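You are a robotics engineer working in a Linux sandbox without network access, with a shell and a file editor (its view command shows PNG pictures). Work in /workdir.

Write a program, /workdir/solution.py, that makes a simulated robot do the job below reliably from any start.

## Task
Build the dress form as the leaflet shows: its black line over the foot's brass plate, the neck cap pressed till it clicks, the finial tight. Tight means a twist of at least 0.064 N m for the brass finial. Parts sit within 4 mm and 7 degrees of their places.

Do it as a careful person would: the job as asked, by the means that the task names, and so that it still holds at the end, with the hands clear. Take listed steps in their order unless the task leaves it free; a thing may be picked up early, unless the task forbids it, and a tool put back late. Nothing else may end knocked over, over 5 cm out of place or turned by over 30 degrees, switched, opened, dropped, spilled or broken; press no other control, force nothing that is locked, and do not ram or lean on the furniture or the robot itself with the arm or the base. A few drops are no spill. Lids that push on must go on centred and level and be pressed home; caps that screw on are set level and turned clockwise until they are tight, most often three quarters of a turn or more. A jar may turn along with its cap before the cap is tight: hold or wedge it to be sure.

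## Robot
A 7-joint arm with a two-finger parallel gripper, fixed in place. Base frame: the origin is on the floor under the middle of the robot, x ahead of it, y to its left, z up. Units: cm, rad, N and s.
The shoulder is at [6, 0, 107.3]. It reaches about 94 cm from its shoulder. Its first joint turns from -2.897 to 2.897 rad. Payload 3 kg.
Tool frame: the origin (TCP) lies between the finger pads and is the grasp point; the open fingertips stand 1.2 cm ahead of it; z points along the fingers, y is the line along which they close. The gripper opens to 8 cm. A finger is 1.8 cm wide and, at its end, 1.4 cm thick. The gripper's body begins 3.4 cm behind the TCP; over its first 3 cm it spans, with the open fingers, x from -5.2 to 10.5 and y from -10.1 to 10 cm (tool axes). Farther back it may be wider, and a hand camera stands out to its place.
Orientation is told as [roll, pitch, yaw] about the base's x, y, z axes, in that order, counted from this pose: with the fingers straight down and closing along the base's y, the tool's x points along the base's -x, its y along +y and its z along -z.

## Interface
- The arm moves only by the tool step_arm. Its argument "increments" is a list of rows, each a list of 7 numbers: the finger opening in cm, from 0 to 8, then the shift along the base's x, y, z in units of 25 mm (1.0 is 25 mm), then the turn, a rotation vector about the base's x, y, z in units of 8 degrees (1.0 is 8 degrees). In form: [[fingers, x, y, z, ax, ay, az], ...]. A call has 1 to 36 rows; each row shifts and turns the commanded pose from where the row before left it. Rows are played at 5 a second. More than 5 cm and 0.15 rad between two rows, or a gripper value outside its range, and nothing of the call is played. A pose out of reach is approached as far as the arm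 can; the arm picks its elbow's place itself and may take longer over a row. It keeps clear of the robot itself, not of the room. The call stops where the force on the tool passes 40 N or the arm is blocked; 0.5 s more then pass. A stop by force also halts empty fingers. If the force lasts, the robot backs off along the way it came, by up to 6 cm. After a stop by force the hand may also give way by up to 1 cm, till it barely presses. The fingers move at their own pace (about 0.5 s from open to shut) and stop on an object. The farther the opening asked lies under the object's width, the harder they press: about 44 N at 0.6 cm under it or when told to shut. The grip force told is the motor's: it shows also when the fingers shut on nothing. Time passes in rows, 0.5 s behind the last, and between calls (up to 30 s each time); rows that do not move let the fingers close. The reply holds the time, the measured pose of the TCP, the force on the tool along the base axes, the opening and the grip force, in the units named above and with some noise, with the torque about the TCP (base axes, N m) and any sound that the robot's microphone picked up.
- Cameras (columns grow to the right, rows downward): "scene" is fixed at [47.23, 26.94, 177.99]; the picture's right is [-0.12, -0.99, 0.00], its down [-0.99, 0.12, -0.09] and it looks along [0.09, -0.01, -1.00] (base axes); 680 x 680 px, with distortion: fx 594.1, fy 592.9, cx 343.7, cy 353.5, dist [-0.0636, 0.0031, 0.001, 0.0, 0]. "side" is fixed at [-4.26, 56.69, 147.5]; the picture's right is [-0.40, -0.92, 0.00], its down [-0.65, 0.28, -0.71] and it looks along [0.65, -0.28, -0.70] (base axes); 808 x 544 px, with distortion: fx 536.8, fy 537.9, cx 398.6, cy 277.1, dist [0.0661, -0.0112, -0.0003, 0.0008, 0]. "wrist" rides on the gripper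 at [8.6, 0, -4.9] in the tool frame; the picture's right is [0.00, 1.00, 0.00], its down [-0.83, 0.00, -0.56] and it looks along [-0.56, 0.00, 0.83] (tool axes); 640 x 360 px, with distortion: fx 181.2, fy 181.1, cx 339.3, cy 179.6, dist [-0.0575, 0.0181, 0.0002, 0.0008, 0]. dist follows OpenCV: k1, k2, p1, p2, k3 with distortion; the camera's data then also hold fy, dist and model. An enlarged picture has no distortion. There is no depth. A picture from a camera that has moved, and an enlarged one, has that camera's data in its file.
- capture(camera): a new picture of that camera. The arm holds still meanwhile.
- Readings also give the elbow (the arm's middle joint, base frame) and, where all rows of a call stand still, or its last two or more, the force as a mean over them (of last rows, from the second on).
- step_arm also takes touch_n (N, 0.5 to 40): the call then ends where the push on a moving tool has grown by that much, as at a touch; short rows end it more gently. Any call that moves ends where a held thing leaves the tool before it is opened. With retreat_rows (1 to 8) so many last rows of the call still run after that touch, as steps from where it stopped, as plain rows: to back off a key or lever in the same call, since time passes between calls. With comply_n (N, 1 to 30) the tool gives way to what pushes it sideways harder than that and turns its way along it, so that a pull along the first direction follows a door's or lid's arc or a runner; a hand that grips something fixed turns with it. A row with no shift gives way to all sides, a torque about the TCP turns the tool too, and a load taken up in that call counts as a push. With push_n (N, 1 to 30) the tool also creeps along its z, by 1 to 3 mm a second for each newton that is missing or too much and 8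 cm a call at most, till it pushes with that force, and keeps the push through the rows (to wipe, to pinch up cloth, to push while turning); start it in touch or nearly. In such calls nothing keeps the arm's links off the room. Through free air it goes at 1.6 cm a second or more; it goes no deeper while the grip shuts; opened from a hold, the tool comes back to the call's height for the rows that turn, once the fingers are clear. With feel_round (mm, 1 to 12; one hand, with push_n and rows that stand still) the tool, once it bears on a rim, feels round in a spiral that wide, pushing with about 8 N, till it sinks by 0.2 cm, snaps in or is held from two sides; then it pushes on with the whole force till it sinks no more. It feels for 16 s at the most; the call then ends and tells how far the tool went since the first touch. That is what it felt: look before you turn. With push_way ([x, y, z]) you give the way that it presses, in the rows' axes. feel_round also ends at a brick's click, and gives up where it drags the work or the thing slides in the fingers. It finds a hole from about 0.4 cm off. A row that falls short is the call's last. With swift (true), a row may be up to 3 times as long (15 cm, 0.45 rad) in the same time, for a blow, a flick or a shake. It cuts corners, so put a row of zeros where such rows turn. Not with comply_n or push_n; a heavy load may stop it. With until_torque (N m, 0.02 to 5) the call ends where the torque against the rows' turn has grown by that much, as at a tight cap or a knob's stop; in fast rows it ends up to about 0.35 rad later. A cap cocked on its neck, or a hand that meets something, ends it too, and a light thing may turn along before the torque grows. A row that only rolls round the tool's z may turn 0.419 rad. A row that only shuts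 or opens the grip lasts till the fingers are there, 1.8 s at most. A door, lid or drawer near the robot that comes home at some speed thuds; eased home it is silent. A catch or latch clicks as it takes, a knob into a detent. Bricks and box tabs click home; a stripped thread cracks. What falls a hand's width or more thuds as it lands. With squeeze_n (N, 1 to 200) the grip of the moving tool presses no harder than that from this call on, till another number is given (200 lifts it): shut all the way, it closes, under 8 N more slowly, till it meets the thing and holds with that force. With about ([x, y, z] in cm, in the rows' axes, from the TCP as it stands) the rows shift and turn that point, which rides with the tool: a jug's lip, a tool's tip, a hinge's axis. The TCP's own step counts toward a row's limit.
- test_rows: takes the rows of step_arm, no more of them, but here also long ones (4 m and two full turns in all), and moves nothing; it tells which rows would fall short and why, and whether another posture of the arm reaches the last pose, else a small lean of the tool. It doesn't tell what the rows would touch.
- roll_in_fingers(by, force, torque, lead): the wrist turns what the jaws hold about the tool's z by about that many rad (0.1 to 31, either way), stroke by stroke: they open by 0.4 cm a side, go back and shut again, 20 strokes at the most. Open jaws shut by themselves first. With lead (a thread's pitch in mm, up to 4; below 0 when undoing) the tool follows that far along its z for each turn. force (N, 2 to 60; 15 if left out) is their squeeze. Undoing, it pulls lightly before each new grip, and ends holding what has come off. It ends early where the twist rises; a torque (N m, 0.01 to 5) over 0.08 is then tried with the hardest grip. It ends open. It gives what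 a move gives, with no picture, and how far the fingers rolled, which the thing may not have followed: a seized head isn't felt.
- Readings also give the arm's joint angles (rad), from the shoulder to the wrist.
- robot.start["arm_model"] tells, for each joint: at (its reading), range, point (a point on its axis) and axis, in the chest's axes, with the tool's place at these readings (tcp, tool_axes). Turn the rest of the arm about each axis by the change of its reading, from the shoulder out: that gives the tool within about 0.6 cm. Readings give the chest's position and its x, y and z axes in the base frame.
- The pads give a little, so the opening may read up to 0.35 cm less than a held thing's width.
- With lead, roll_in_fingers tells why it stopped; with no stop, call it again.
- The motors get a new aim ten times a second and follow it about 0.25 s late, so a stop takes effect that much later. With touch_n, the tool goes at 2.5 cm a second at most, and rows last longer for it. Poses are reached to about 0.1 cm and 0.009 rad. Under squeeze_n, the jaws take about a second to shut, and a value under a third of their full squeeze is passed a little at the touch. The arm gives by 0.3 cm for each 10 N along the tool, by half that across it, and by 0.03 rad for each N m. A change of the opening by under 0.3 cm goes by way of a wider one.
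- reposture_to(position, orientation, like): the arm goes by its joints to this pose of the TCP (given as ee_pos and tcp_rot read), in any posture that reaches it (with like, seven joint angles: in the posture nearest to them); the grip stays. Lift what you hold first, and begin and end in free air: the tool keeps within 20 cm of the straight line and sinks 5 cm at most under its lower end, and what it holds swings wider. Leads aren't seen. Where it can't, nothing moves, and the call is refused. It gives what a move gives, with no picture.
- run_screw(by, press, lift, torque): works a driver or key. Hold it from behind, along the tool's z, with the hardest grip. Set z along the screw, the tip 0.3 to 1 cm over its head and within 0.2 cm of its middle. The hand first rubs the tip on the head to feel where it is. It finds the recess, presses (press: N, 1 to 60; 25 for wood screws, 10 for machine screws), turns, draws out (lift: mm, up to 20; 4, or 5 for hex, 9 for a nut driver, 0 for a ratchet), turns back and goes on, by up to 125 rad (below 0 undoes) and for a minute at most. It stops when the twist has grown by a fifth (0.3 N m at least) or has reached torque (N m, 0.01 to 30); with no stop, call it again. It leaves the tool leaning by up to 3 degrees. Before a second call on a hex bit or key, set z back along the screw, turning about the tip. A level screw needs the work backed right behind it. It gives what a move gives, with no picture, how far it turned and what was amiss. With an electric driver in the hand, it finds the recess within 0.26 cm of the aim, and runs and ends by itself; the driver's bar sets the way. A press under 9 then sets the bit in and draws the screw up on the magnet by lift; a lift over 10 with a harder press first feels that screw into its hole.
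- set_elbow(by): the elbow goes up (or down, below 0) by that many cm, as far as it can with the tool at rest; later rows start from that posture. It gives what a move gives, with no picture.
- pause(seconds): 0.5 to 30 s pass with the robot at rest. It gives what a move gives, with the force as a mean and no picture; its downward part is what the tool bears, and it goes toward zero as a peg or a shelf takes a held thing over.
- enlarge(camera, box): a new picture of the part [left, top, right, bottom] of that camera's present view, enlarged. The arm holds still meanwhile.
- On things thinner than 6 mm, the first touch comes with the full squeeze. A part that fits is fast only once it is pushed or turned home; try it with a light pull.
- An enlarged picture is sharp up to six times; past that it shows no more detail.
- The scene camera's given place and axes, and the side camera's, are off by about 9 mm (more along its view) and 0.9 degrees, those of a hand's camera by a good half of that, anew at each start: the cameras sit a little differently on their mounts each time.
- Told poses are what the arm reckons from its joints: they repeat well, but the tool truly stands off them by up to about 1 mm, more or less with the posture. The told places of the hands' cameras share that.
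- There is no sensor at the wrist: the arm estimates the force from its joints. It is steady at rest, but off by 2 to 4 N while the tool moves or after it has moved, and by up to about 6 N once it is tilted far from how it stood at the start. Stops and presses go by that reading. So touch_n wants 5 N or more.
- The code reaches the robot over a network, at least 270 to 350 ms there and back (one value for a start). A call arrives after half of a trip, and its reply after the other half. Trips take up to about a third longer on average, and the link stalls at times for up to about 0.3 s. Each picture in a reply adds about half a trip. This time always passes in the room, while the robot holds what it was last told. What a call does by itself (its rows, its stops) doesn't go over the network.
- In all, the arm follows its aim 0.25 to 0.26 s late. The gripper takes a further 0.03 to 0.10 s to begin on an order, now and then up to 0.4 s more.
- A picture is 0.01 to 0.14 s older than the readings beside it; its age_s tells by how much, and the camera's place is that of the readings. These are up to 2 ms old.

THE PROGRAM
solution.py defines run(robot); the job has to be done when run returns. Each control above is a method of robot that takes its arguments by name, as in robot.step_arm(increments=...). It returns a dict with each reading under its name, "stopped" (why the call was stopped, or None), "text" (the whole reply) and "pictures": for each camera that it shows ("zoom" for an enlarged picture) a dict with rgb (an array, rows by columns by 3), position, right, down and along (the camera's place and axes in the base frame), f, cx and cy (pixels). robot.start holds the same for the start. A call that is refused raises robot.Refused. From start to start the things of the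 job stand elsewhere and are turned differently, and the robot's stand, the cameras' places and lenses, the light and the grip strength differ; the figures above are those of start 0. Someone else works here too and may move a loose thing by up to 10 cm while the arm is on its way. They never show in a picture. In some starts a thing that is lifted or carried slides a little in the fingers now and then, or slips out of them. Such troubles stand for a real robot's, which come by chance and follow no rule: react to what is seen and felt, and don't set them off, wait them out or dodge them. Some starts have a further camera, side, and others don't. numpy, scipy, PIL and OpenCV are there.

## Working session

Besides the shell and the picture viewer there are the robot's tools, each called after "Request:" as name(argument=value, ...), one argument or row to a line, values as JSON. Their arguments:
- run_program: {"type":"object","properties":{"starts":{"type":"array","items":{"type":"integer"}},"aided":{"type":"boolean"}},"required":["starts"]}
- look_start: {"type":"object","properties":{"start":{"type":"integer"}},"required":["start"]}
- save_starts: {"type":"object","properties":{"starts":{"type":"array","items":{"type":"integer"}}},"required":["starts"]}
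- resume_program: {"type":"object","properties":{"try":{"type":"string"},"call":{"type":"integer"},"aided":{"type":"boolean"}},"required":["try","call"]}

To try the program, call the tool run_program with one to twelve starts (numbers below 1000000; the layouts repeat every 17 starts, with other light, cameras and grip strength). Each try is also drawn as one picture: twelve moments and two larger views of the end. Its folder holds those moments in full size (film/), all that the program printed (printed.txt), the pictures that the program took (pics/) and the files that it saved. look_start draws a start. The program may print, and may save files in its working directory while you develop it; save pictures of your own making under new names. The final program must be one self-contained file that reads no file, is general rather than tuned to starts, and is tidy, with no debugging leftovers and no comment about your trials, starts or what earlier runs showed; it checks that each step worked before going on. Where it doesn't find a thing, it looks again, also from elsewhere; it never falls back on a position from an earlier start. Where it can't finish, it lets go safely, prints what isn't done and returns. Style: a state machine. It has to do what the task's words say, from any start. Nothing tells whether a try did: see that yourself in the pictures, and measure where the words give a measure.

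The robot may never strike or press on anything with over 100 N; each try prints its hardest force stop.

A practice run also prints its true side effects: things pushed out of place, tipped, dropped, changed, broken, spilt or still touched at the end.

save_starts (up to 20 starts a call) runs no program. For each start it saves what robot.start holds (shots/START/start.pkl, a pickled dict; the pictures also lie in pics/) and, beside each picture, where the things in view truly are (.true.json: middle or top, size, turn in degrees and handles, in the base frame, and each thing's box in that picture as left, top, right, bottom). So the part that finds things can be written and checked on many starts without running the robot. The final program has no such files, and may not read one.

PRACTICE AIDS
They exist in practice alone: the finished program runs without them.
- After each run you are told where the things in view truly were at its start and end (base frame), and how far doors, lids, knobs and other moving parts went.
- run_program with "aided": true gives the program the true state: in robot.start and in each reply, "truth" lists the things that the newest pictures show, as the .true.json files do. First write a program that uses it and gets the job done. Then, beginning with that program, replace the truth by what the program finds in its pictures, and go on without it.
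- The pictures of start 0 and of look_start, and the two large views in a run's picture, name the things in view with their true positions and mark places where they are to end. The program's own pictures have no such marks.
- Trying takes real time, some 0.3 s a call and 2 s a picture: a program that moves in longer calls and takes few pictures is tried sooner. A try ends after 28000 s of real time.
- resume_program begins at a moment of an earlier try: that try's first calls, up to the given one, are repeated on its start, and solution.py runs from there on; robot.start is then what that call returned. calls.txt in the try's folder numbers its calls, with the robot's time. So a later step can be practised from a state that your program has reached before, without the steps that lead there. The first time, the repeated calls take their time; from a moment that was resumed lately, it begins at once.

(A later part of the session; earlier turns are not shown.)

```bash
cd /workdir && cat src/d_fit.py src/e_find.py
```

```text
# ---------------------------------------------------------------- fitting shapes to pictures

class View:
    """An undistorted picture with its camera: x to the right, y down, z along the view."""
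    FAINT = 0.016

    def __init__(self, picture, camera=None, tool=None):
        self.rgb = picture["rgb"]
        self.f, self.centre = picture["f"], np.array([picture["cx"], picture["cy"]])
        self.size = np.array(self.rgb.shape[1::-1])
        self.camera, self.tool = told_camera(picture) if camera is None else camera, tool
        self.covers = []
        logs = np.log(cv2.GaussianBlur(self.rgb.astype(np.float32), (0, 0), 0.8) + 25)
        self.tones = logs @ np.float32([[1 / 3, 1.5, 0.75], [1 / 3, -1.5, 0.75], [1 / 3, 0, -1.5]])

    @property
    def eye(self):
        return self.camera[:3, 3]

    def project(self, points):
        local = (np.asarray(points, float) - self.eye) @ self.camera[:3, :3]
        return self.centre + self.f * local[..., :2] / np.maximum(local[..., 2:], 1e-3)

    def ground(self, pixels, height):
        """Where the rays of these pixels meet a level plane."""
        local = (np.asarray(pixels, float) - self.centre) / self.f
        rays = np.concatenate([local, np.ones_like(local[..., :1])], axis=-1) @ self.camera[:3, :3].T
        return self.eye + rays * (height - self.eye[2]) / np.minimum(rays[..., 2:], -1e-3)

    def shows(self, pixels, margin=3):
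        return np.all((pixels > margin) & (pixels < self.size - 1 - margin), axis=-1)

    def scale(self, point):
        """Pixels to the cm at this point."""
        return self.f / max((point - self.eye) @ self.camera[:3, 2], 1.0)

    def sample(self, image, pixels):
        pixels = np.asarray(pixels, np.float32)
        return cv2.remap(image, pixels[..., 0], pixels[..., 1], cv2.INTER_LINEAR, borderMode=cv2.BORDER_REPLICATE)

    def hidden(self, points, shape, frame):
        result = np.zeros(len(points), bool)
        for cover, place in [(shape, frame)] + self.covers:
            back = inverse(place)
            result |= cover.hides(apply(back, points), apply(back, self.eye))
        return result

    def outline(self, shape, frame, spacing=5.0):
        """The shape's visible edges, evenly spaced: points, pixels and the edges' normals in the picture.

        Also gives their share in all the edges that face the camera.
        """
        points, normals = shape.outline(apply(inverse(frame), self.eye))
        points, normals = apply(frame, points), normals @ frame[:3, :3].T
        pixels, across = self.project(points), unit(normals @ self.camera[:3, :2])
        cells = np.floor(pixels / spacing) @ [4, 40960] + np.round(np.arctan2(*across.T) * 4 / np.pi) % 4
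        spaced = np.unique(cells, return_index=True)[1]
        keep = spaced[self.shows(pixels[spaced])]
        keep = keep[~self.hidden(points[keep], shape, frame)]
        return points[keep], pixels[keep], across[keep], len(keep) / max(len(spaced), 1)

    def edges_near(self, pixels, across, width):
        """Edges met along the normals: their distances in pixels and strengths from 0 to 1, a row a point.

        Sharp edges count more than the soft ones of shadows.
        """
        reach = int(2.5 * width) + 5
        steps = np.arange(-reach, reach + 1.0)
        line = pixels[:, None] + steps[:, None] * across[:, None]
        side = 1.5 * across[:, None, ::-1] * [1, -1]
        left, middle, right = (self.sample(self.tones, line + k * side) for k in (-1, 0, 1))
        mean = (left + middle + right) / 3
        change = (mean[:, 2:] - mean[:, :-2]) / 2
        slope = np.linalg.norm(change, axis=-1)
        slanting = np.linalg.norm((right - left)[:, 4:-4], axis=-1) / 3
        before, here, after = slope[:, 2:-4], slope[:, 3:-3], slope[:, 4:-2]
        peak = (here >= before) & (here > after) & (here > 2 * slanting)
        fraction = 0.5 * (before - after) / np.minimum(before - 2 * here + after, -1e-9)
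        flanks = ((change[:, :-6] + change[:, 6:]) * change[:, 3:-3]).sum(axis=-1) / (2 * here + 1e-9)
        sharp = np.maximum(here - np.maximum(flanks, 0), 0)
        strength = sharp ** 2 / (sharp ** 2 + self.FAINT ** 2)
        return steps[4:-4] + np.where(peak, fraction, 0), np.where(peak, strength, 0)

    def motion(self, points, across, centre):
        """How far the edges move along their normals, in pixels, for each part of a twist about centre."""
        local = (points - self.eye) @ self.camera[:3, :3]
        depth = local[:, 2:]
        slopes = np.hstack([across, -(across * local[:, :2]).sum(axis=1, keepdims=True) / depth]) * self.f / depth
        slopes = slopes @ self.camera[:3, :3].T
        return np.hstack([slopes, np.cross(points - centre, slopes)])


def told_camera(picture):
    axes = np.column_stack([picture["right"], picture["down"], picture["along"]])
    return pose(picture["position"], Rotation.from_matrix(axes).as_matrix())


def match(distances, strengths, predicted, width):
    """For each point the likeliest of its edges: the distance to it and a weight."""
    likely = strengths * np.exp(-0.5 * ((distances - predicted[:, None]) / np.reshape(width, (-1, 1))) ** 2)
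    rows, best = np.arange(len(likely)), likely.argmax(axis=1)
    return distances[rows, best], likely[rows, best]


def support(shape, frame, views, tolerance=0.05, due=0.35):
    """How well each view's edges bear out this pose, from 0 to 1; less if less than the due share of it is in sight."""
    result = []
    for view in views:
        _, pixels, across, share = view.outline(shape, frame)
        width = max(tolerance * view.scale(frame[:3, 3]), 1.2)
        result.append(match(*view.edges_near(pixels, across, width), np.zeros(len(pixels)), width)[1].mean()
                      * min(share / due, 1) if len(pixels) >= 12 else 0.0)
    return np.array(result)


def narrowing_widths(view, frame, error):
    """Search widths in pixels, from one that spans this error down to the finest."""
    scale = view.scale(frame[:3, 3])
    widest, finest = max(error * scale, 2.0), max(0.03 * scale, 1.2)
    return [*np.geomspace(widest, finest, int(np.log2(widest / finest)) + 2), finest]


def fit(shape, frame, views, slack, error, pivot=None):
    """Moves the shape, from a pose that is off by about error, till its edges meet those in the views.

    slack tells how far it may move: three lengths and three angles along and about the axes of the pivot,
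    which by default are the shape's own, through its middle.
    """
    back = inverse(frame)
    pivot = frame @ pose(shape.middle) if pivot is None else pivot
    axes = np.kron(np.eye(2), pivot[:3, :3])
    stiffness = axes @ np.diag(np.asarray(slack, float) ** -2) @ axes.T
    for width in narrowing_widths(views[0], frame, error):
        centre = apply(frame @ back, pivot[:3, 3])
        found = []
        for view in views:
            points, pixels, across, _ = view.outline(shape, frame)
            if len(points):
                found.append((view.motion(points, across, centre), *view.edges_near(pixels, across, width)))
        if not found:
            break
        motion, distances, strengths = (np.concatenate(column) for column in zip(*found))
        strayed = np.concatenate([centre - pivot[:3, 3], turn_vector((frame @ back)[:3, :3])])
        twist = np.zeros(6)
        for narrowing in (1.0, 0.85, 0.7, 0.6):
            wanted, weight = match(distances, strengths, motion @ twist, width * narrowing)
            weighted = motion.T * weight / (4 * width ** 2)
            twist = np.linalg.solve(weighted @ motion + stiffness, weighted @ wanted - stiffness @ strayed)
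        frame = twisted(frame, twist, centre)
    return frame


def calibrate(shape, frame, views, told, mount):
    """Fits a level thing on the table together with the wrist camera's mount, which lies near the told one."""
    stiffness = np.array([3, 3, 0.05, 0.002, 0.002, 1] + [0.6] * 3 + [0.012] * 3) ** -2.0
    for width in narrowing_widths(views[-1], frame, 0.8) + [1.5] * 2:
        error = inverse(told) @ mount
        strayed = np.r_[0, 0, frame[2, 3] - TABLE, np.cross(EZ, frame[:3, 2]), error[:3, 3], turn_vector(error[:3, :3])]
        matrix, wanted = np.diag(stiffness), -stiffness * strayed
        for view in views:
            points, pixels, across, _ = view.outline(shape, frame)
            distances, weight = match(*view.edges_near(pixels, across, width), np.zeros(len(points)), width)
            motion = np.hstack([view.motion(points, across, frame[:3, 3]),
                                -view.motion(points, across, view.eye) @ np.kron(np.eye(2), view.camera[:3, :3])])
            weighted = motion.T * weight / (4 * width ** 2)
            matrix, wanted = matrix + weighted @ motion, wanted + weighted @ distances
        change = np.linalg.solve(matrix, wanted)
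        frame, mount = twisted(frame, change[:6], frame[:3, 3]), mount @ pose(change[6:9], turn(change[9:]))
        for view in views:
            view.camera = view.tool @ mount
    return frame, mount

# ---------------------------------------------------------------- finding things

CONVINCING, PLAUSIBLE = 0.68, 0.45


def edge_field(view, middle, half, zoom):
    """The edges in a square of the picture, resized: complex numbers of their strength and doubled direction."""
    shrunk = cv2.GaussianBlur(view.tones, (0, 0), 0.4 / zoom) if zoom < 0.7 else view.tones
    matrix = np.hstack([zoom * np.eye(2), (half - zoom * middle)[:, None]])
    tones = cv2.warpAffine(shrunk, matrix, (2 * half + 1, 2 * half + 1), borderMode=cv2.BORDER_REPLICATE)
    slopes = (cv2.Sobel(tones, cv2.CV_32F, 1, 0) + 1j * cv2.Sobel(tones, cv2.CV_32F, 0, 1)) / 8
    doubled = (slopes ** 2).sum(axis=-1)
    size, angle = np.sqrt(np.abs(doubled)), np.angle(doubled) / 2
    rows, columns = np.indices(size.shape, np.float32)
    beside = [cv2.remap(size, columns + k * np.cos(angle), rows + k * np.sin(angle), cv2.INTER_LINEAR) for k in (-1, 1, -3, 3)]
    sharp = np.maximum(size - np.minimum(*beside[2:]), 0) * (size >= np.maximum(*beside[:2]))
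    field = doubled / (size ** 2 + 1e-12) * sharp ** 2 / (sharp ** 2 + View.FAINT ** 2)
    return cv2.GaussianBlur(np.dstack([field.real, field.imag]).astype(np.float32), (0, 0), 1.3) * 3.2


def slide(shape, frames, view, reach):
    """Shifts each pose level, by up to reach, to where its outline best meets the picture's edges.

    Gives the scores and the shifted poses, the best first.
    """
    middles = [apply(frame, shape.middle) for frame in frames]
    centre = np.mean(middles, axis=0)
    zoom = min((20 + 4 * shape.radius) / (shape.radius * view.scale(centre)), 1.0)
    steps = int(reach * view.scale(centre) * zoom) + 1
    half = int(1.5 * shape.radius * view.scale(centre) * zoom) + steps + 4
    field = edge_field(view, view.project(centre), half, zoom)
    windows = np.lib.stride_tricks.sliding_window_view(field, (2 * steps + 1,) * 2, (0, 1))
    result = []
    for frame, middle in zip(frames, middles):
        _, pixels, across, _ = view.outline(shape, frame, 3 / zoom)
        at = np.clip(np.round((pixels - view.project(centre)) * zoom).astype(int) + half - steps, 0, len(windows) - 1)
        doubled = np.float32([across[:, 0] ** 2 - across[:, 1] ** 2, 2 * across[:, 0] * across[:, 1]]).T
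        scores = np.tensordot(doubled, windows[at[:, 1], at[:, 0]], 2) / (len(at) + 10)
        row, column = np.unravel_index(scores.argmax(), scores.shape)
        place = view.ground(view.project(middle) + (np.array([column, row]) - steps) / zoom, middle[2])
        result.append((scores.max(), shifted(frame, place - middle)))
    return sorted(result, key=lambda item: -item[0])


def leanings(thing, frame):
    """The pose leant to all sides, as on the edge of a board."""
    middle = apply(frame, thing.shape.middle)
    angles = (11 * DEG,) if thing.shape.radius > 2 else (14 * DEG, 28 * DEG)
    return [twisted(frame, np.r_[0, 0, 0, angle * heading(way)], middle) for angle in angles for way in np.arange(8) * np.pi / 4]


def settle_on(thing, frames, views, reach):
    """The best fit that grows from these guesses, with its support."""
    best = [frame for _, frame in slide(thing.shape, frames, views[0], reach)[:3]]
    leant = slide(thing.shape, [lean for frame in best[:2] for lean in leanings(thing, frame)], views[0], 0.8)
    fits = [fit(thing.shape, frame, views, [0.5, 0.5, 0.5, 0.1, 0.1, 0.2], 0.3) for frame in best + [f for _, f in leant[:3]]]
    return max(((support(thing.shape, frame, views).mean(), frame) for frame in fits), key=lambda item: item[0])


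class Overview:
    """Enlarged pictures of one camera, joined into a view straight down on the table around middle."""
    PER_CM, COARSE = 14, 0.5

    def __init__(self, pictures, middle, reach, camera):
        size, eye = 2 * self.PER_CM * reach, camera[:3, 3]
        down = pose(eye, np.column_stack([-EY, -EX, -EZ]))
        f = self.PER_CM * (eye[2] - TABLE)
        cx, cy = size / 2 - self.PER_CM * (middle - eye) @ down[:3, :2]
        rays = camera[:3, :3].T @ down[:3, :3] @ np.linalg.inv([[f, 0, cx], [0, f, cy], [0, 0, 1]])
        total = np.zeros((size, size, 4), np.float32)
        for picture in pictures:
            rows, columns = picture["rgb"].shape[:2]
            weight = np.outer(np.hanning(rows), np.hanning(columns)).astype(np.float32)[..., None]
            lens = np.array([[picture["f"], 0, picture["cx"]], [0, picture["f"], picture["cy"]], [0, 0, 1]])
            total += cv2.warpPerspective(np.dstack([picture["rgb"] * weight, weight]), lens @ rays, (size, size),
                                         flags=cv2.INTER_LINEAR | cv2.WARP_INVERSE_MAP)
        rgb = (total[..., :3] / np.maximum(total[..., 3:], 1e-12)).astype(np.uint8)
        self.view = View({"rgb": rgb, "f": f, "cx": cx, "cy": cy}, down)
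        half = int(size * self.COARSE / 2)
        self.field = cv2.split(edge_field(self.view, np.full(2, size / 2), half, self.COARSE))
        tones = cv2.resize(self.view.tones, self.field[0].shape, interpolation=cv2.INTER_AREA)
        inner = tones[half // 3:-half // 3:4, half // 3:-half // 3:4].reshape(-1, 3)
        wood = (inner[:, 2] > 0.25) & (inner[:, 1] < 0.5)
        self.table = np.median(inner[wood] if wood.any() else inner, axis=0)
        self.tones = tones - self.table
        self.unclaimed, self.on_boards = np.ones_like(self.field[0]), np.zeros_like(self.field[0])

    def likeness(self, thing, tones):
        spread = np.float32([0.3, 0.07, 0.1]) + 0.15 * np.abs(thing.colour)
        return 1 / (1 + (((tones - thing.colour) / spread) ** 2).sum(axis=-1) / 2)

    def tint(self, thing, frame):
        """How well the colour where the thing would be matches the thing's."""
        points = apply(frame, thing.shape.middle + 0.8 * (thing.shape.cloud - thing.shape.middle))
        tones = self.view.sample(self.view.tones, self.view.project(points)[None])[0]
        return self.likeness(thing, np.median(tones, axis=0) - self.table)

    def paint(self, mask, shape, frame, value):
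        pixels = self.view.project(apply(frame, shape.cloud)) * self.COARSE
        cv2.fillConvexPoly(mask, cv2.convexHull(pixels.astype(np.int32)), value)

    def cross_out(self, shape, frame):
        """Nothing else is sought where this shape shows."""
        self.paint(self.unclaimed, shape, frame, 0)

    def shows(self, thing, frame):
        return settle_on(thing, [frame], [self.view], 1.0)[0] > (PLAUSIBLE + CONVINCING) / 2

    def outlined(self, thing, rot):
        """For each place, how well its edges meet the thing's outline from straight above, at the best yaw."""
        shape = HOLDER.shape if thing is POST_IN_HOLDER else thing.shape
        half = int(1.3 * shape.radius * self.PER_CM * self.COARSE) + 3
        _, pixels, across, _ = self.view.outline(shape, thing.resting(rot, self.view.eye, TABLE), 2 / self.COARSE)
        offsets, across = (pixels - self.view.centre) * self.COARSE @ [1, 1j], across @ [1, 1j]
        score = 0
        for spin in np.exp(1j * thing.yaws(rot)):
            kernel = np.zeros((2 * half + 1,) * 2, complex)
            at = np.round(offsets * spin) + half * (1 + 1j)
            np.add.at(kernel, (at.imag.astype(int), at.real.astype(int)), (across * spin) ** 2 / len(at))
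            score = np.maximum(score, cv2.filter2D(self.field[0], -1, kernel.real) + cv2.filter2D(self.field[1], -1, kernel.imag))
        return score

    def spots(self, thing, orientations, count):
        """Pixels with much of the thing's colour within an outline like its own, the likeliest first."""
        width = thing.shape.width * self.PER_CM * self.COARSE
        coloured = cv2.blur(self.likeness(thing, self.tones), (int(0.8 * width) | 1,) * 2)
        score = np.max([self.outlined(thing, rot) for rot in orientations], axis=0) * np.sqrt(coloured) * self.unclaimed
        if thing is POST_IN_HOLDER:
            score *= cv2.erode(self.on_boards, np.ones((int(width),) * 2)) + 0.2
        for _ in range(count):
            peak = cv2.minMaxLoc(score)[3]
            cv2.circle(score, peak, int(width / 2 + 1.5 * self.PER_CM * self.COARSE), 0, -1)
            yield np.array(peak) / self.COARSE

    def guesses(self, thing, orientations, count):
        """Poses of the thing in these orientations, with their scores, up to the first convincing one."""
        levels = [thing.resting(rot, (0, 0), TABLE + BOARD_TOP / 2) for rot in orientations]
        for pixel in self.spots(thing, orientations, count):
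            spot = self.view.ground(pixel, TABLE + thing.shape.width / 2)
            frames = [upright([spot[0], spot[1], 0], yaw) @ level for level in levels for yaw in thing.yaws(level)]
            score, frame = settle_on(thing, frames, [self.view], 3.0)
            score *= self.tint(thing, frame) ** 0.1 * (0.85 if is_down(frame) else 1)
            yield score, thing, frame
            if score > CONVINCING:
                return

    def locate(self, things):
        """The poses of those of the things that show, sought upright first; no two get the same place."""
        guesses, found = [], {}
        for lying, count, enough in ((False, 5, CONVINCING), (False, 14, CONVINCING), (True, 5, PLAUSIBLE)):
            for thing in things:
                if thing not in found and (thing.lying() or not lying):
                    guesses += self.guesses(thing, thing.lying() if lying else [np.eye(3)], count)
            for score, thing, frame in sorted(guesses, key=lambda guess: -guess[0]):
                pixel = np.clip(self.view.project(apply(frame, thing.shape.middle)) * self.COARSE, 0, len(self.tones) - 1)
                if score > enough and thing not in found and self.unclaimed[int(pixel[1]), int(pixel[0])]:
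                    found[thing] = frame
                    self.cross_out(thing.shape, frame)
        return found

    def boards(self):
        frames = []
        for pixel in self.spots(BOARDS[0], [np.eye(3)], 6):
            guesses = [upright(self.view.ground(pixel, TABLE), yaw) for yaw in BOARDS[0].yaws(np.eye(3))]
            frame = slide(BOARDS[0].shape, guesses, self.view, 3.0)[0][1]
            frame = fit(BOARDS[0].shape, frame, [self.view], [2, 2, 0.01, 0.001, 0.001, 0.1], 0.6)
            if support(BOARDS[0].shape, frame, [self.view], 0.2)[0] > 0.4:
                self.paint(self.on_boards, BOARDS[0].shape, frame, 1)
                frames.append(frame)
            if len(frames) == len(BOARDS):
                break
        return dict(zip(BOARDS, frames))

    def leaflet(self):
        """The leaflet covers what is white and near print; it faces the robot, more or less."""
        span = int(7 * self.PER_CM * self.COARSE)
        white = (self.tones[..., 0] > -0.25) & (self.tones[..., 2] < -0.2)
        ink = np.hypot(*self.field) * (cv2.blur(np.float32(white), (span // 2,) * 2) > 0.5)
        printed = cv2.blur(np.float32(white), (span // 4,) * 2) * np.minimum(cv2.blur(ink, (span, span)) / 0.14, 1) ** 2
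        printed = np.pad(printed[1:-1, 1:-1], 1)
        peak = cv2.minMaxLoc(cv2.blur(ink * printed, (5 * span,) * 2, borderType=cv2.BORDER_CONSTANT))[3]
        spot = self.view.ground(np.array(peak) / self.COARSE, TABLE + 12)
        face = np.array([(x, 0, z) for x in np.arange(-25, 26, 2.5) for z in np.arange(-18.75, 19, 2.5)])
        weights = np.where(LEAFLET.shape.solids[0].contains(face, -0.01), 1.0, -1.0)
        shifts = np.array([(x, y, 0) for x in range(-20, 21, 2) for y in range(-20, 21, 2)])
        guesses = []
        for yaw in azimuth_of(spot) + np.arange(-135, -44, 3) * DEG:
            frame = LEAFLET.resting(turn(yaw * EZ) @ LEAFLET_LEAN, spot, TABLE)
            scores = self.view.sample(printed, self.view.project(apply(frame, face) + shifts[:, None]) * self.COARSE) @ weights
            guesses.append((scores.max(), shifted(frame, shifts[scores.argmax()])))
        frames = [frame for _, frame in sorted(guesses, key=lambda guess: -guess[0])[:10]]
        frame = fit(LEAFLET.shape, slide(LEAFLET.shape, frames, self.view, 5)[0][1], [self.view], [1, 1, 1, 0.02, 0.02, 0.02], 0.6)
        return {LEAFLET: frame} if support(LEAFLET.shape, frame, [self.view], 0.3)[0] > 0.6 else {}


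def line_shows(thing, frame, view):
    """From 1 where a section's black line shows where this pose puts it, to -1 where it should and does not."""
    heights = np.linspace(0.3, thing.line[-1, 2] - 0.3, 16)
    points = apply(frame, np.column_stack([0 * heights, np.interp(heights, thing.line[:, 2], thing.line[:, 1]), heights]))
    facing = unit(view.eye - points) @ -frame[:3, 1] > 0.2
    shown = facing & view.shows(view.project(points)) & ~view.hidden(points, thing.shape, frame)
    if shown.sum() < 4:
        return 0.0
    across = points[shown, None] + np.linspace(-0.6, 0.6, 25)[:, None] * frame[:3, 0]
    profile = np.median(view.sample(view.tones, view.project(across))[..., 0], axis=0)
    darkness = min(profile[:6].max(), profile[-6:].max()) - np.convolve(profile, np.ones(3) / 3, "same")[8:17].min()
    return np.clip((darkness - 0.27) / 0.15, -1, 1)


def rightway(thing, frame, views):
    """A section's pose, or the same turned front to back, as its black line tells; and how clearly it tells."""
    other = twisted(frame, np.r_[0, 0, 0, np.pi * frame[:3, 2]], apply(frame, (thing.shape.low + thing.shape.high) / 2))
    frames = [frame, fit(thing.shape, other, views, [0.5, 0.5, 0.3, 0.05, 0.05, 0.1], 0.3)]
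    merits = [sum(line_shows(thing, f, view) for view in views) + 3 * support(thing.shape, f, views).mean() for f in frames]
    return frames[int(np.argmax(merits))], abs(merits[0] - merits[1])


def recognise(thing, rough, views, reach):
    """The thing's pose in close views, within reach of a rough one, with its support."""
    middle = apply(rough, thing.shape.middle)
    frames = [twisted(rough, np.r_[0, 0, 0, spin * rough[:3, 2]], middle) for spin in thing.yaws(np.eye(3))]
    results = [settle_on(thing, frames, views, reach)]
    if middle[2] < TABLE + 6 and (results[0][0] < CONVINCING or is_down(results[0][1])):
        for rot, height in itertools.product([np.eye(3)] + thing.lying(), (TABLE, TABLE + BOARD_TOP)):
            frames = [thing.resting(turn(yaw * EZ) @ rot, middle, height) for yaw in thing.yaws(rot)]
            results.append(settle_on(thing, frames, views, reach))
    return max(results, key=lambda item: item[0] - 0.04 * is_down(item[1]))


def in_hand(thing, expected, view):
    """A held thing's pose in the tool's frame, with its support. It can only have slid between the pads."""
    def refined(frame, error):
        frame = fit(thing.shape, frame, [view], [0.15, 0.03, 0.2, 0.012, 0.04, 0.03], error, view.tool)
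        return support(thing.shape, frame, [view])[0], inverse(view.tool) @ frame

    results = [refined(view.tool @ expected, 0.15)]
    if results[0][0] < CONVINCING:
        frames = [view.tool @ pose((x, 0, z), turn(pitch * DEG * EY)) @ expected for x, z, pitch in itertools.product(
            (-0.5, 0, 0.5), (-0.4, 0, 0.4, 0.8, 1.2), (-36, -27, -18, -9, 0, 9, 18, 27, 36))]
        frames.sort(key=lambda frame: -support(thing.shape, frame, [view], 0.15)[0])
        results += [(score - 0.03, held) for score, held in (refined(frame, 0.25) for frame in frames[:5])]
    return max(results, key=lambda item: item[0])


def plate_side(frame, views):
    """The foot's yaw that puts its brass plate where the views show most brass."""
    yaws = np.arange(0, 360, 2) * DEG
    face = [(x, y, z) for x in np.linspace(-1.4, 1.4, 9) for y, z in ((-3.55, 1.6), (-3.55, 2.05), (-3.45, 2.21))]
    points = np.array([apply(upright(frame[:3, 3], yaw), face) for yaw in yaws])
    brass = []
    for view in views:
        facing = unit(view.eye - frame[:3, 3]) @ np.array([heading(yaw - 90 * DEG) for yaw in yaws]).T > -0.1
        top = view.sample(view.tones, view.project(apply(frame, [[(x, y, 2.36) for x in (-2, 2) for y in (-2, 2)]])))
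        yellow = view.sample(view.tones, view.project(points))[..., 2] - np.median(top[..., 2])
        brass.append(facing * yellow.clip(0, 0.6).mean(axis=1))
    return yaws[np.sum(brass, axis=0).argmax()]


def find_form(parts, foot, views):
    """Where these parts of the form stand together, as the foot's pose that would put them there, with its support."""
    shape = Shape([Loft(solid.rings + [part.seat, 0, 0, 0], sharp=(), power=solid.power)
                   for part in parts for solid in part.shape.solids if solid.skin is not None])
    frames = [twisted(foot, np.r_[0, 0, 0, lean * DEG * heading(way * DEG)], foot[:3, 3])
              for lean in (3, 8, 13) for way in range(0, 360, 30)]
    fits = [fit(shape, frame, views, [1, 1, 0.3, 0.1, 0.1, 0.05], 0.8) for view in views for _, frame in slide(shape, frames, view, 10)[:3]]
    return max(((support(shape, frame, views, 0.12).mean(), frame) for frame in fits), key=lambda item: item[0])


def turned_in_form(part, places, views):
    """The pose of a part in the finished form, which may have turned about the form's axis."""
    covers = [view.covers for view in views]
    for view in views:
        view.covers = view.covers + [(other.shape, places[other]) for other in PARTS if other is not part]
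    frames = [places[part] @ upright((0, 0, 0), spin * DEG) for spin in range(-28, 29, 2)]
    frame = max(frames, key=lambda frame: support(part.shape, frame, views, 0.1, due=0.01).mean())
    frame = fit(part.shape, frame, views, [0.1, 0.1, 0.03, 0.005, 0.005, 0.1], 0.15)
    for view, before in zip(views, covers):
        view.covers = before
    return frame
```

```bash
cd /workdir && cat src/f_plan.py
```

```text
# ---------------------------------------------------------------- the arm and the room

DOWN = np.diag([-1.0, 1.0, -1.0])
WRIST_MIDDLE = 45 * DEG
OVER_PARTS, OVER_ALL = TABLE + 9, TABLE + 45
GRIPPER_BODY = [([-5.2, -10.1, -11], [3.2, 10.1, -3.4]), ([3.2, -3, -8.5], [10.5, 3, -3.4])]
FOREARM = [(0, 7.5, 8), (0, 1, 7.5), (7, 7, 7.5), (7, 1, 7), (14, 5.5, 7.5), (14, 0.5, 7), (21, 1.5, 8.5), (28, 0, 8), (35, 0, 8.5)]
WRIST = [(15, 8), (21, 7), (26, 7)]


def tool_rot(yaw, pitch=0.0):
    """Fingers down with the camera looking along yaw; a pitch over zero raises the camera's side."""
    return turn(yaw * EZ) @ turn(pitch * EY) @ DOWN


def yaw_and_lean(tool):
    """The tool's yaw, counted so that the wrist can turn between any two, and its lean as a turn vector."""
    middle = azimuth_of(tool[:3, 3]) + WRIST_MIDDLE
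    yaw = middle + wrap(yaw_of(tool[:3, :3] @ DOWN) - middle)
    return yaw, turn_vector(tool[:3, :3] @ tool_rot(yaw).T)


def between(start, end, step=3.0):
    """Evenly spaced tool poses after start, up to end; long ways curve round the arm's root."""
    def spelt(tool):
        yaw, lean = yaw_and_lean(tool)
        return np.array([azimuth_of(tool[:3, 3]), flat_distance(tool[:3, 3], ARM_ROOT), tool[2, 3], yaw, *lean])

    first, last = spelt(start), spelt(end)
    change = last - first
    length = np.linalg.norm(change[:3] * [max(first[1], last[1]), 1, 1])
    count = int(max(length / step, (abs(change[3]) + np.linalg.norm(change[4:])) / 0.14)) + 1
    return [pose(around_root(*row[:3]), turn(row[4:]) @ tool_rot(row[3])) for row in np.linspace(first, last, count + 1)[1:]]


def through(stops, step=3.0):
    return [tool for a, b in zip(stops, stops[1:]) if not np.allclose(a, b) for tool in between(a, b, step)]


def finger_blocks(opening, inset=0.0):
    half = opening / 2
    return [block for s in (-1, 1) for block in (([-0.9, s * half, -0.9], [0.9, s * (half + 1.4), 1.2]),
                                                 ([-1.1, s * (half + inset), -3.4], [1.1, s * (half + 2.6), -0.9]))]


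def lowest(tool, blocks):
    """The height of each block's lowest corner."""
    blocks = np.array(blocks)
    return apply(tool, blocks.mean(axis=1))[:, 2] - np.abs(blocks[:, 1] - blocks[:, 0]) @ np.abs(tool[2, :3]) / 2


def distances_to(blocks, points):
    """For each block, how far the nearest of the points lies outside it."""
    blocks = np.array(blocks)
    outside = np.maximum(np.abs(points[:, None] - blocks.mean(axis=1)) - np.abs(blocks[:, 1] - blocks[:, 0]) / 2, 0)
    return np.sqrt((outside ** 2).sum(axis=2).min(axis=0, initial=99))


def cleared(tool, load=None):
    """The pose raised till the hand and its load, a cloud in the tool's frame, pass over all loose parts."""
    low = lowest(tool, finger_blocks(8) + GRIPPER_BODY).min()
    low = low if load is None else min(low, apply(tool, load)[:, 2].min())
    return shifted(tool, max(OVER_PARTS - low, 0) * EZ)


def backed_off(tool, length=4.5):
    return tool @ pose((0, 0, -length))


def arrival(tool):
    """Over the place where a part is let go, and aside so that the camera sees that place past the part."""
    return shifted(tool, 7 * EZ + tool[:3, :3] @ (-5, 0, -7) * [1, 1, 0])


class Arm:
    """The joints that reach a tool pose, with the elbow up."""

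    def __init__(self, start):
        model = start["arm_model"]
        chest = pose(start["chest position"], np.transpose(start["chest axes"]))
        self.home, (low, self.high) = np.array(model["at"]), np.transpose(model["range"])
        self.low = np.maximum(low, [-3, -2, -3, 0.55, -3, -1, -4])
        self.points, self.axes = apply(chest, model["point"]), unit(np.array(model["axis"])) @ chest[:3, :3].T
        self.tool = chest @ pose(model["tcp"], Rotation.from_matrix(np.transpose(model["tool_axes"])).as_matrix())

    def place(self, joints):
        """For rows of joint angles: points on the joints' axes, the axes, and the tool's places and orientations."""
        rot, shift, points, axes = np.eye(3), np.zeros((len(joints), 3)), [], []
        for point, axis, angles in zip(self.points, self.axes, (joints - self.home).T):
            points.append(rot @ point + shift)
            axes.append(rot @ axis + 0 * shift)
            rot = rot @ Rotation.from_rotvec(angles[:, None] * axis).as_matrix()
            shift = points[-1] - rot @ point
        return np.stack(points, 1), np.stack(axes, 1), rot @ self.tool[:3, 3] + shift, rot @ self.tool[:3, :3]

    def nearer(self, joints, tools, elbow=1.0):
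        """Rows of joint angles after the least change towards the poses, and what they lacked of them before.

        elbow is the share of its due that the joint which swings the elbow takes on.
        """
        points, axes, place, rot = self.place(joints)
        error = np.hstack([(tools[:, :3, 3] - place) / 30, turn_vector(tools[:, :3, :3] @ rot.transpose(0, 2, 1))])
        shares = np.array([1, 1, elbow, 1, 1, 1, 1])
        slopes = np.concatenate([np.cross(axes, place[:, None] - points) / 30, axes], axis=2) * shares[:, None]
        step = shares * (slopes @ np.linalg.solve(slopes.transpose(0, 2, 1) @ slopes + 1e-3 * np.eye(6), error[..., None]))[..., 0]
        step /= np.maximum(np.abs(step).max(axis=1, keepdims=True) / 0.4, 1)
        return np.clip(joints + step, self.low, self.high), np.linalg.norm(error, axis=1)

    def solve(self, tools):
        """Joint angles for each pose, and how far they stay from their limits; below zero if out of reach."""
        tools = np.array(tools)
        joints = np.array([[azimuth_of(t[:3, 3]), 0.4, 0, 1.8, 0, 0.95, azimuth_of(t[:3, 3]) - yaw_and_lean(t)[0]] for t in tools])
        for _ in range(24):
            joints, error = self.nearer(joints, tools, 0.2)
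        spare = np.minimum(joints - self.low, self.high - joints).min(axis=1)
        return joints, np.where(error < 0.004, spare, -1.0)

    def rows_upright(self, joints, tools):
        """Through how many of the poses the arm goes from these joint angles till its elbow has strayed too far."""
        joints = np.array([joints])
        for count, (tool, upright_joints) in enumerate(zip(tools, self.solve(tools)[0])):
            for _ in range(3):
                joints = self.nearer(joints, tool[None])[0]
            if np.abs(joints - upright_joints).max() > 0.3:
                return count
        return len(tools)

    def balls(self, joints):
        """Centres of balls that hold the forearm, which bulges to the left, and the wrist; and their radii."""
        points, axes, place, rot = self.place(joints)
        forearm = [points[:, 4] - back * axes[:, 4] + left * axes[:, 5] for back, left, _ in FOREARM]
        wrist = [place - back * rot[:, :, 2] for back, _ in WRIST]
        return np.stack(forearm + wrist, 1), np.array([ball[-1] for ball in FOREARM + WRIST])


class Room:
    """What the arm must keep clear of: the things, the table, and the walls that may stand not far beyond them.

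    Gaps are told as shares of the gap that each piece of the robot likes to keep: 1 is ample, 0 is a touch.
    """
    BEYOND = 20

    def __init__(self, arm, places):
        self.arm = arm
        ring = [around_root(azimuth, 32, 0) for azimuth in np.arange(24) * np.pi / 12]
        clouds = {thing: apply(frame, thing.shape.cloud) for thing, frame in places.items()}
        self.points = np.concatenate([ring, *clouds.values()])
        self.tree = cKDTree(self.points)
        self.walls = ConvexHull(np.concatenate([ring] + [c for t, c in clouds.items() if t not in BOARDS])[:, :2]).equations

    def gaps(self, tools, opening, load=None):
        """The narrowest gap at each tool pose, the joints there, and how far they stay from their limits."""
        joints, spare = self.arm.solve(tools)
        centres, radii = self.arm.balls(joints)
        free = np.minimum(self.tree.query(centres)[0], centres[..., 2] - TABLE)
        to_walls = self.BEYOND - (centres[..., :2] @ self.walls[:, :2].T + self.walls[:, 2]).max(axis=-1)
        result = ((np.minimum(free, to_walls + 3) - radii).min(axis=1) / 3).clip(max=1)
        blocks, liked = np.array(finger_blocks(opening) + GRIPPER_BODY), np.array([0.4, 0.8, 0.4, 0.8, 2.0, 2.0])
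        for i in np.flatnonzero((spare >= 0) & (result > 0)):
            tool = tools[i]
            near = apply(inverse(tool), self.points[np.abs(self.points - tool[:3, 3]).max(axis=1) < 18])
            result[i] = min(result[i], (np.minimum(distances_to(blocks, near), 3 * (lowest(tool, blocks) - TABLE)) / liked).min())
            if load is not None:
                result[i] = min(result[i], (self.tree.query(apply(tool, load), distance_upper_bound=3)[0].min() - 0.4) / 1.6)
        return np.where(spare >= 0, result, -1.0), joints, spare

    def route(self, start, goal, opening, load=None):
        """The stops of the shortest of some simple ways between two tool poses that keeps clear; or None.

        A load is kept over the table if that can be done.
        """
        def raised(tool, height, inward):
            inward = min(inward, max(flat_distance(tool[:3, 3], ARM_ROOT) - 33, 0))
            return shifted(tool, max(height - tool[2, 3], 0) * EZ - inward * heading(azimuth_of(tool[:3, 3])))

        def length(way):
            off_table = max(45 - min(flat_distance(tool[:3, 3], ARM_ROOT) for tool in way), 0)
            return sum(np.linalg.norm(a[:3, 3] - b[:3, 3]) + 2 for a, b in zip(way, way[1:])) + 5 * off_table * (load is not None)

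        ways = [[start, goal]]
        for height, inward in itertools.product((max(start[2, 3], goal[2, 3]), 94, 101, 108, 116, 124), (0, 8, 20, 32)):
            first, last = raised(start, height, inward), raised(goal, height, inward)
            ways += [[start, first, goal], [start, last, goal], [start, first, last, goal],
                     [start, raised(start, height, 0), first, last, raised(goal, height, 0), goal]]
        ends = self.gaps([start, goal], opening, load)[0].clip(-1, 1)
        fallback = 0.4, None
        for way in sorted(ways, key=length):
            tools = [start] + through(way)
            places = np.array([tool[:3, 3] for tool in tools])
            needed = np.minimum(*(gap + np.linalg.norm(places - end[:3, 3], axis=1) / 8 for gap, end in zip(ends, (start, goal))))
            gaps, joints, spare = self.gaps(tools, opening, load)
            smooth = np.abs(np.diff(joints[spare >= 0], axis=0)).max(initial=0) < 0.6
            share = 1 + (gaps - needed.clip(max=1)).min() if smooth else 0
            if share > 0.9:
                return way
            fallback = max(fallback, (share, way), key=lambda item: item[0])
        return fallback[1]

    def strain(self, tools, opening, steps):
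        """A cost for working at each of these tool poses and at the steps from it; infinite if that cannot be done."""
        gaps, _, spare = self.gaps([step for tool in tools for step in (tool, *steps(tool))], opening)
        gaps, spare = gaps.reshape(len(tools), -1).min(axis=1), spare.reshape(len(tools), -1).min(axis=1)
        cost = 4 * (1 - gaps) ** 2 + 20 * np.maximum(0.25 - spare, 0) ** 2
        return np.where((gaps > 0.1) & (spare > 0.12), cost, np.inf)

    def viewpoints(self, middle, distance, load):
        """Clear tool poses from which the camera sees a spot about this far ahead, past a load; with its lines of sight."""
        rots = [tool_rot(yaw * DEG, pitch * DEG) for yaw in range(0, 360, 15) for pitch in (12, 0, -15, -30)]
        aside = 0 if load is None else 6
        tools = [pose(middle - rot @ (aside, 0, distance + more), rot) for rot in rots for more in (0, 5)]
        tools = [tool for tool in tools if np.allclose(cleared(tool, load), tool)]
        if not tools:
            return []
        gaps, _, spare = self.gaps(tools, 8, load)
        eyes = np.array([apply(tool, (8.6, 0, -4.9)) for tool in tools])
        sights = middle + np.linspace(0.3, 0.9, 9)[:, None, None] * (eyes - middle)
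        usable = (gaps > 0.9) & (spare > 0.1) & (self.tree.query(sights)[0].min(axis=0) > 1.5)
        return [(tool, unit(middle - eye)) for tool, eye, good in zip(tools, eyes, usable) if good]


class Grip:
    """A tool pose in a part's frame, the part's width between the pads there, a cost, and the room left round the part.

    In a pinch the part may turn in ways that are not foreseen.
    """

    def __init__(self, tool, width, cost, room=2.2, pinch=False):
        self.tool, self.width, self.cost, self.pinch = tool, width, cost, pinch
        self.opening = min(width + room, 8.0)

    @property
    def pitch(self):
        return np.arctan2(self.tool[2, 0], -self.tool[2, 2])


def rise_needed(tool, width, ground):
    """How far the tool has to go up for the hand to clear the ground."""
    return max(ground + 0.12 - lowest(tool, finger_blocks(width)[::2]).min(),
               min(ground, TABLE + BOARD_TOP) + 0.25 - lowest(tool, GRIPPER_BODY).min(), 0)


def grips_of(part, frame):
    """Ways to grip the part at its holds as it stands or lies, from above or aslant."""
    cloud, down = apply(frame, part.shape.cloud), is_down(frame)
    for hold in HOLDS[part]:
        for yaw, pitch in itertools.product(range(0, 360, 15 if len(hold.widths) == 1 else 90),
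                                            range(-hold.swing, hold.swing + 1, 6 if down else 12)):
            across_x, slant = len(hold.widths) > 1 and yaw % 180 != 0, min(abs(pitch), 90) * DEG
            width = hold.widths[0 if across_x else -1]
            tool = frame @ pose((0, 0, hold.floor + 0.13 + 1.2 * np.cos(slant) + 0.9 * np.sin(slant)), tool_rot(yaw * DEG, pitch * DEG))
            rise = rise_needed(tool, width, cloud[:, 2].min() - 0.3 * (not down))
            tool = shifted(tool, rise * EZ)
            if tool[2, 2] < -0.3 and rise <= 0.8 * down and distances_to(GRIPPER_BODY, apply(inverse(tool), cloud)).min() > 0.3:
                cost = hold.cost + abs(pitch) / 25 + 0.3 * (pitch != 0) + 0.3 * across_x + np.arccos(-tool[2, 2]) + rise
                cost += 0.4 * abs(np.sin(yaw * DEG)) * (part is SHOULDER) + 4 * abs(tool[2, 1]) * down
                yield Grip(inverse(frame) @ tool, width, cost)
                yield Grip(inverse(frame) @ tool, width, cost + 2, 0.9)


def pinches_of(part, frame):
    """Ways to pinch the part across its whole width, only to move it."""
    cloud = apply(frame, part.shape.cloud)
    for yaw, pitch in itertools.product(range(0, 360, 15), range(-24, 49, 12)):
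        tool = pose(cloud.mean(axis=0), tool_rot(yaw * DEG, pitch * DEG))
        low, high = (extreme(apply(inverse(tool), cloud), axis=0) for extreme in (np.min, np.max))
        tool, width = tool @ pose((0, (low[1] + high[1]) / 2, min(low[2] + 3.0, 0))), high[1] - low[1]
        tool = shifted(tool, rise_needed(tool, width, cloud[:, 2].min()) * EZ)
        x, y, z = apply(inverse(tool), cloud).T
        padded = y[(np.abs(x) < 0.9) & (np.abs(z) < 1.1)]
        firmness = (padded.max(initial=0) - padded.min(initial=0)) / width
        if width < 7 and firmness > 0.85:
            yield Grip(inverse(frame) @ tool, width, abs(pitch) / 25 + 20 * (1 - firmness), 1.0, pinch=True)


def set_downs(part, grip, spots):
    """Poses in which to let the part go on these spots, with their costs.

    Where the grip is too slant to set it upright, it should lean little and fall little, or lie with its top to the robot.
    """
    goals = []
    for lean in np.arange(0, abs(grip.pitch) + 15 * DEG if abs(grip.pitch) > 20 * DEG else 1e-3, 6 * DEG):
        rot = tool_rot(0, grip.pitch - np.sign(grip.pitch) * lean) @ grip.tool[:3, :3].T
        tool, tilt = part.resting(rot, (0, 0), 0) @ grip.tool, tilt_of(rot)
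        fall = max(0.1 - lowest(tool, finger_blocks(grip.opening) + GRIPPER_BODY).min(), 0)
        if fall < 4.5 and tool[2, 2] < 0 and (part is not POST or not 3 * DEG < tilt < 80 * DEG):
            for spot, yaw in itertools.product(spots, range(0, 360, 30)):
                goal = part.resting(turn(yaw * DEG * EZ) @ rot, spot, spot[2] + fall)
                away = 2 + goal[:3, 2] @ heading(azimuth_of(spot))
                goals.append((tilt / (8 * DEG) + 0.7 * fall + away * (tilt > 60 * DEG), goal))
    return goals


def best_release(room, grip, goals, bound=np.inf):
    """The cheapest of these goals for a part in this grip, if it costs less than the bound: the cost and the pose."""
    tools = [goal @ grip.tool for _, goal in goals]
    drawbacks = np.array([cost + 0.1 * abs(yaw_and_lean(tool)[0] - azimuth_of(tool[:3, 3])) for (cost, _), tool in zip(goals, tools)])
    order, best = np.argsort(drawbacks), (np.inf, None)
    for chunk in (order[first:first + 24] for first in range(0, len(goals), 24)):
        if drawbacks[chunk[0]] >= min(best[0], bound):
            break
        costs = drawbacks[chunk] + room.strain([tools[i] for i in chunk], grip.opening,
                                               lambda tool: (backed_off(tool), arrival(tool), cleared(arrival(tool))))
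        best = min(best, (costs.min(), goals[chunk[costs.argmin()]][1]), key=lambda item: item[0])
    return best


def best_grip(room, part, frame, goals_for, failed=(), ways=grips_of):
    """The cheapest grip that takes the part from its pose to one of the goals for that grip: the cost and the grip, if any.

    Tool poses like those that have failed cost more.
    """
    grips, best = list(ways(part, frame)), (np.inf, None)
    for grip in grips:
        grip.cost += 2 * sum(angle_between(frame @ grip.tool, tool) < 0.3 for tool in failed)
    for grip in sorted(grips, key=lambda grip: grip.cost):
        if grip.cost >= best[0]:
            break
        load = apply(inverse(grip.tool), part.shape.cloud)
        cost = grip.cost + room.strain([frame @ grip.tool], grip.opening,
                                       lambda tool: (backed_off(tool), cleared(backed_off(tool)), cleared(tool, load)))[0]
        if cost < best[0]:
            cost += best_release(room, grip, goals_for(grip), best[0] - cost)[0]
            best = min(best, (cost, grip), key=lambda item: item[0])
    return best
```

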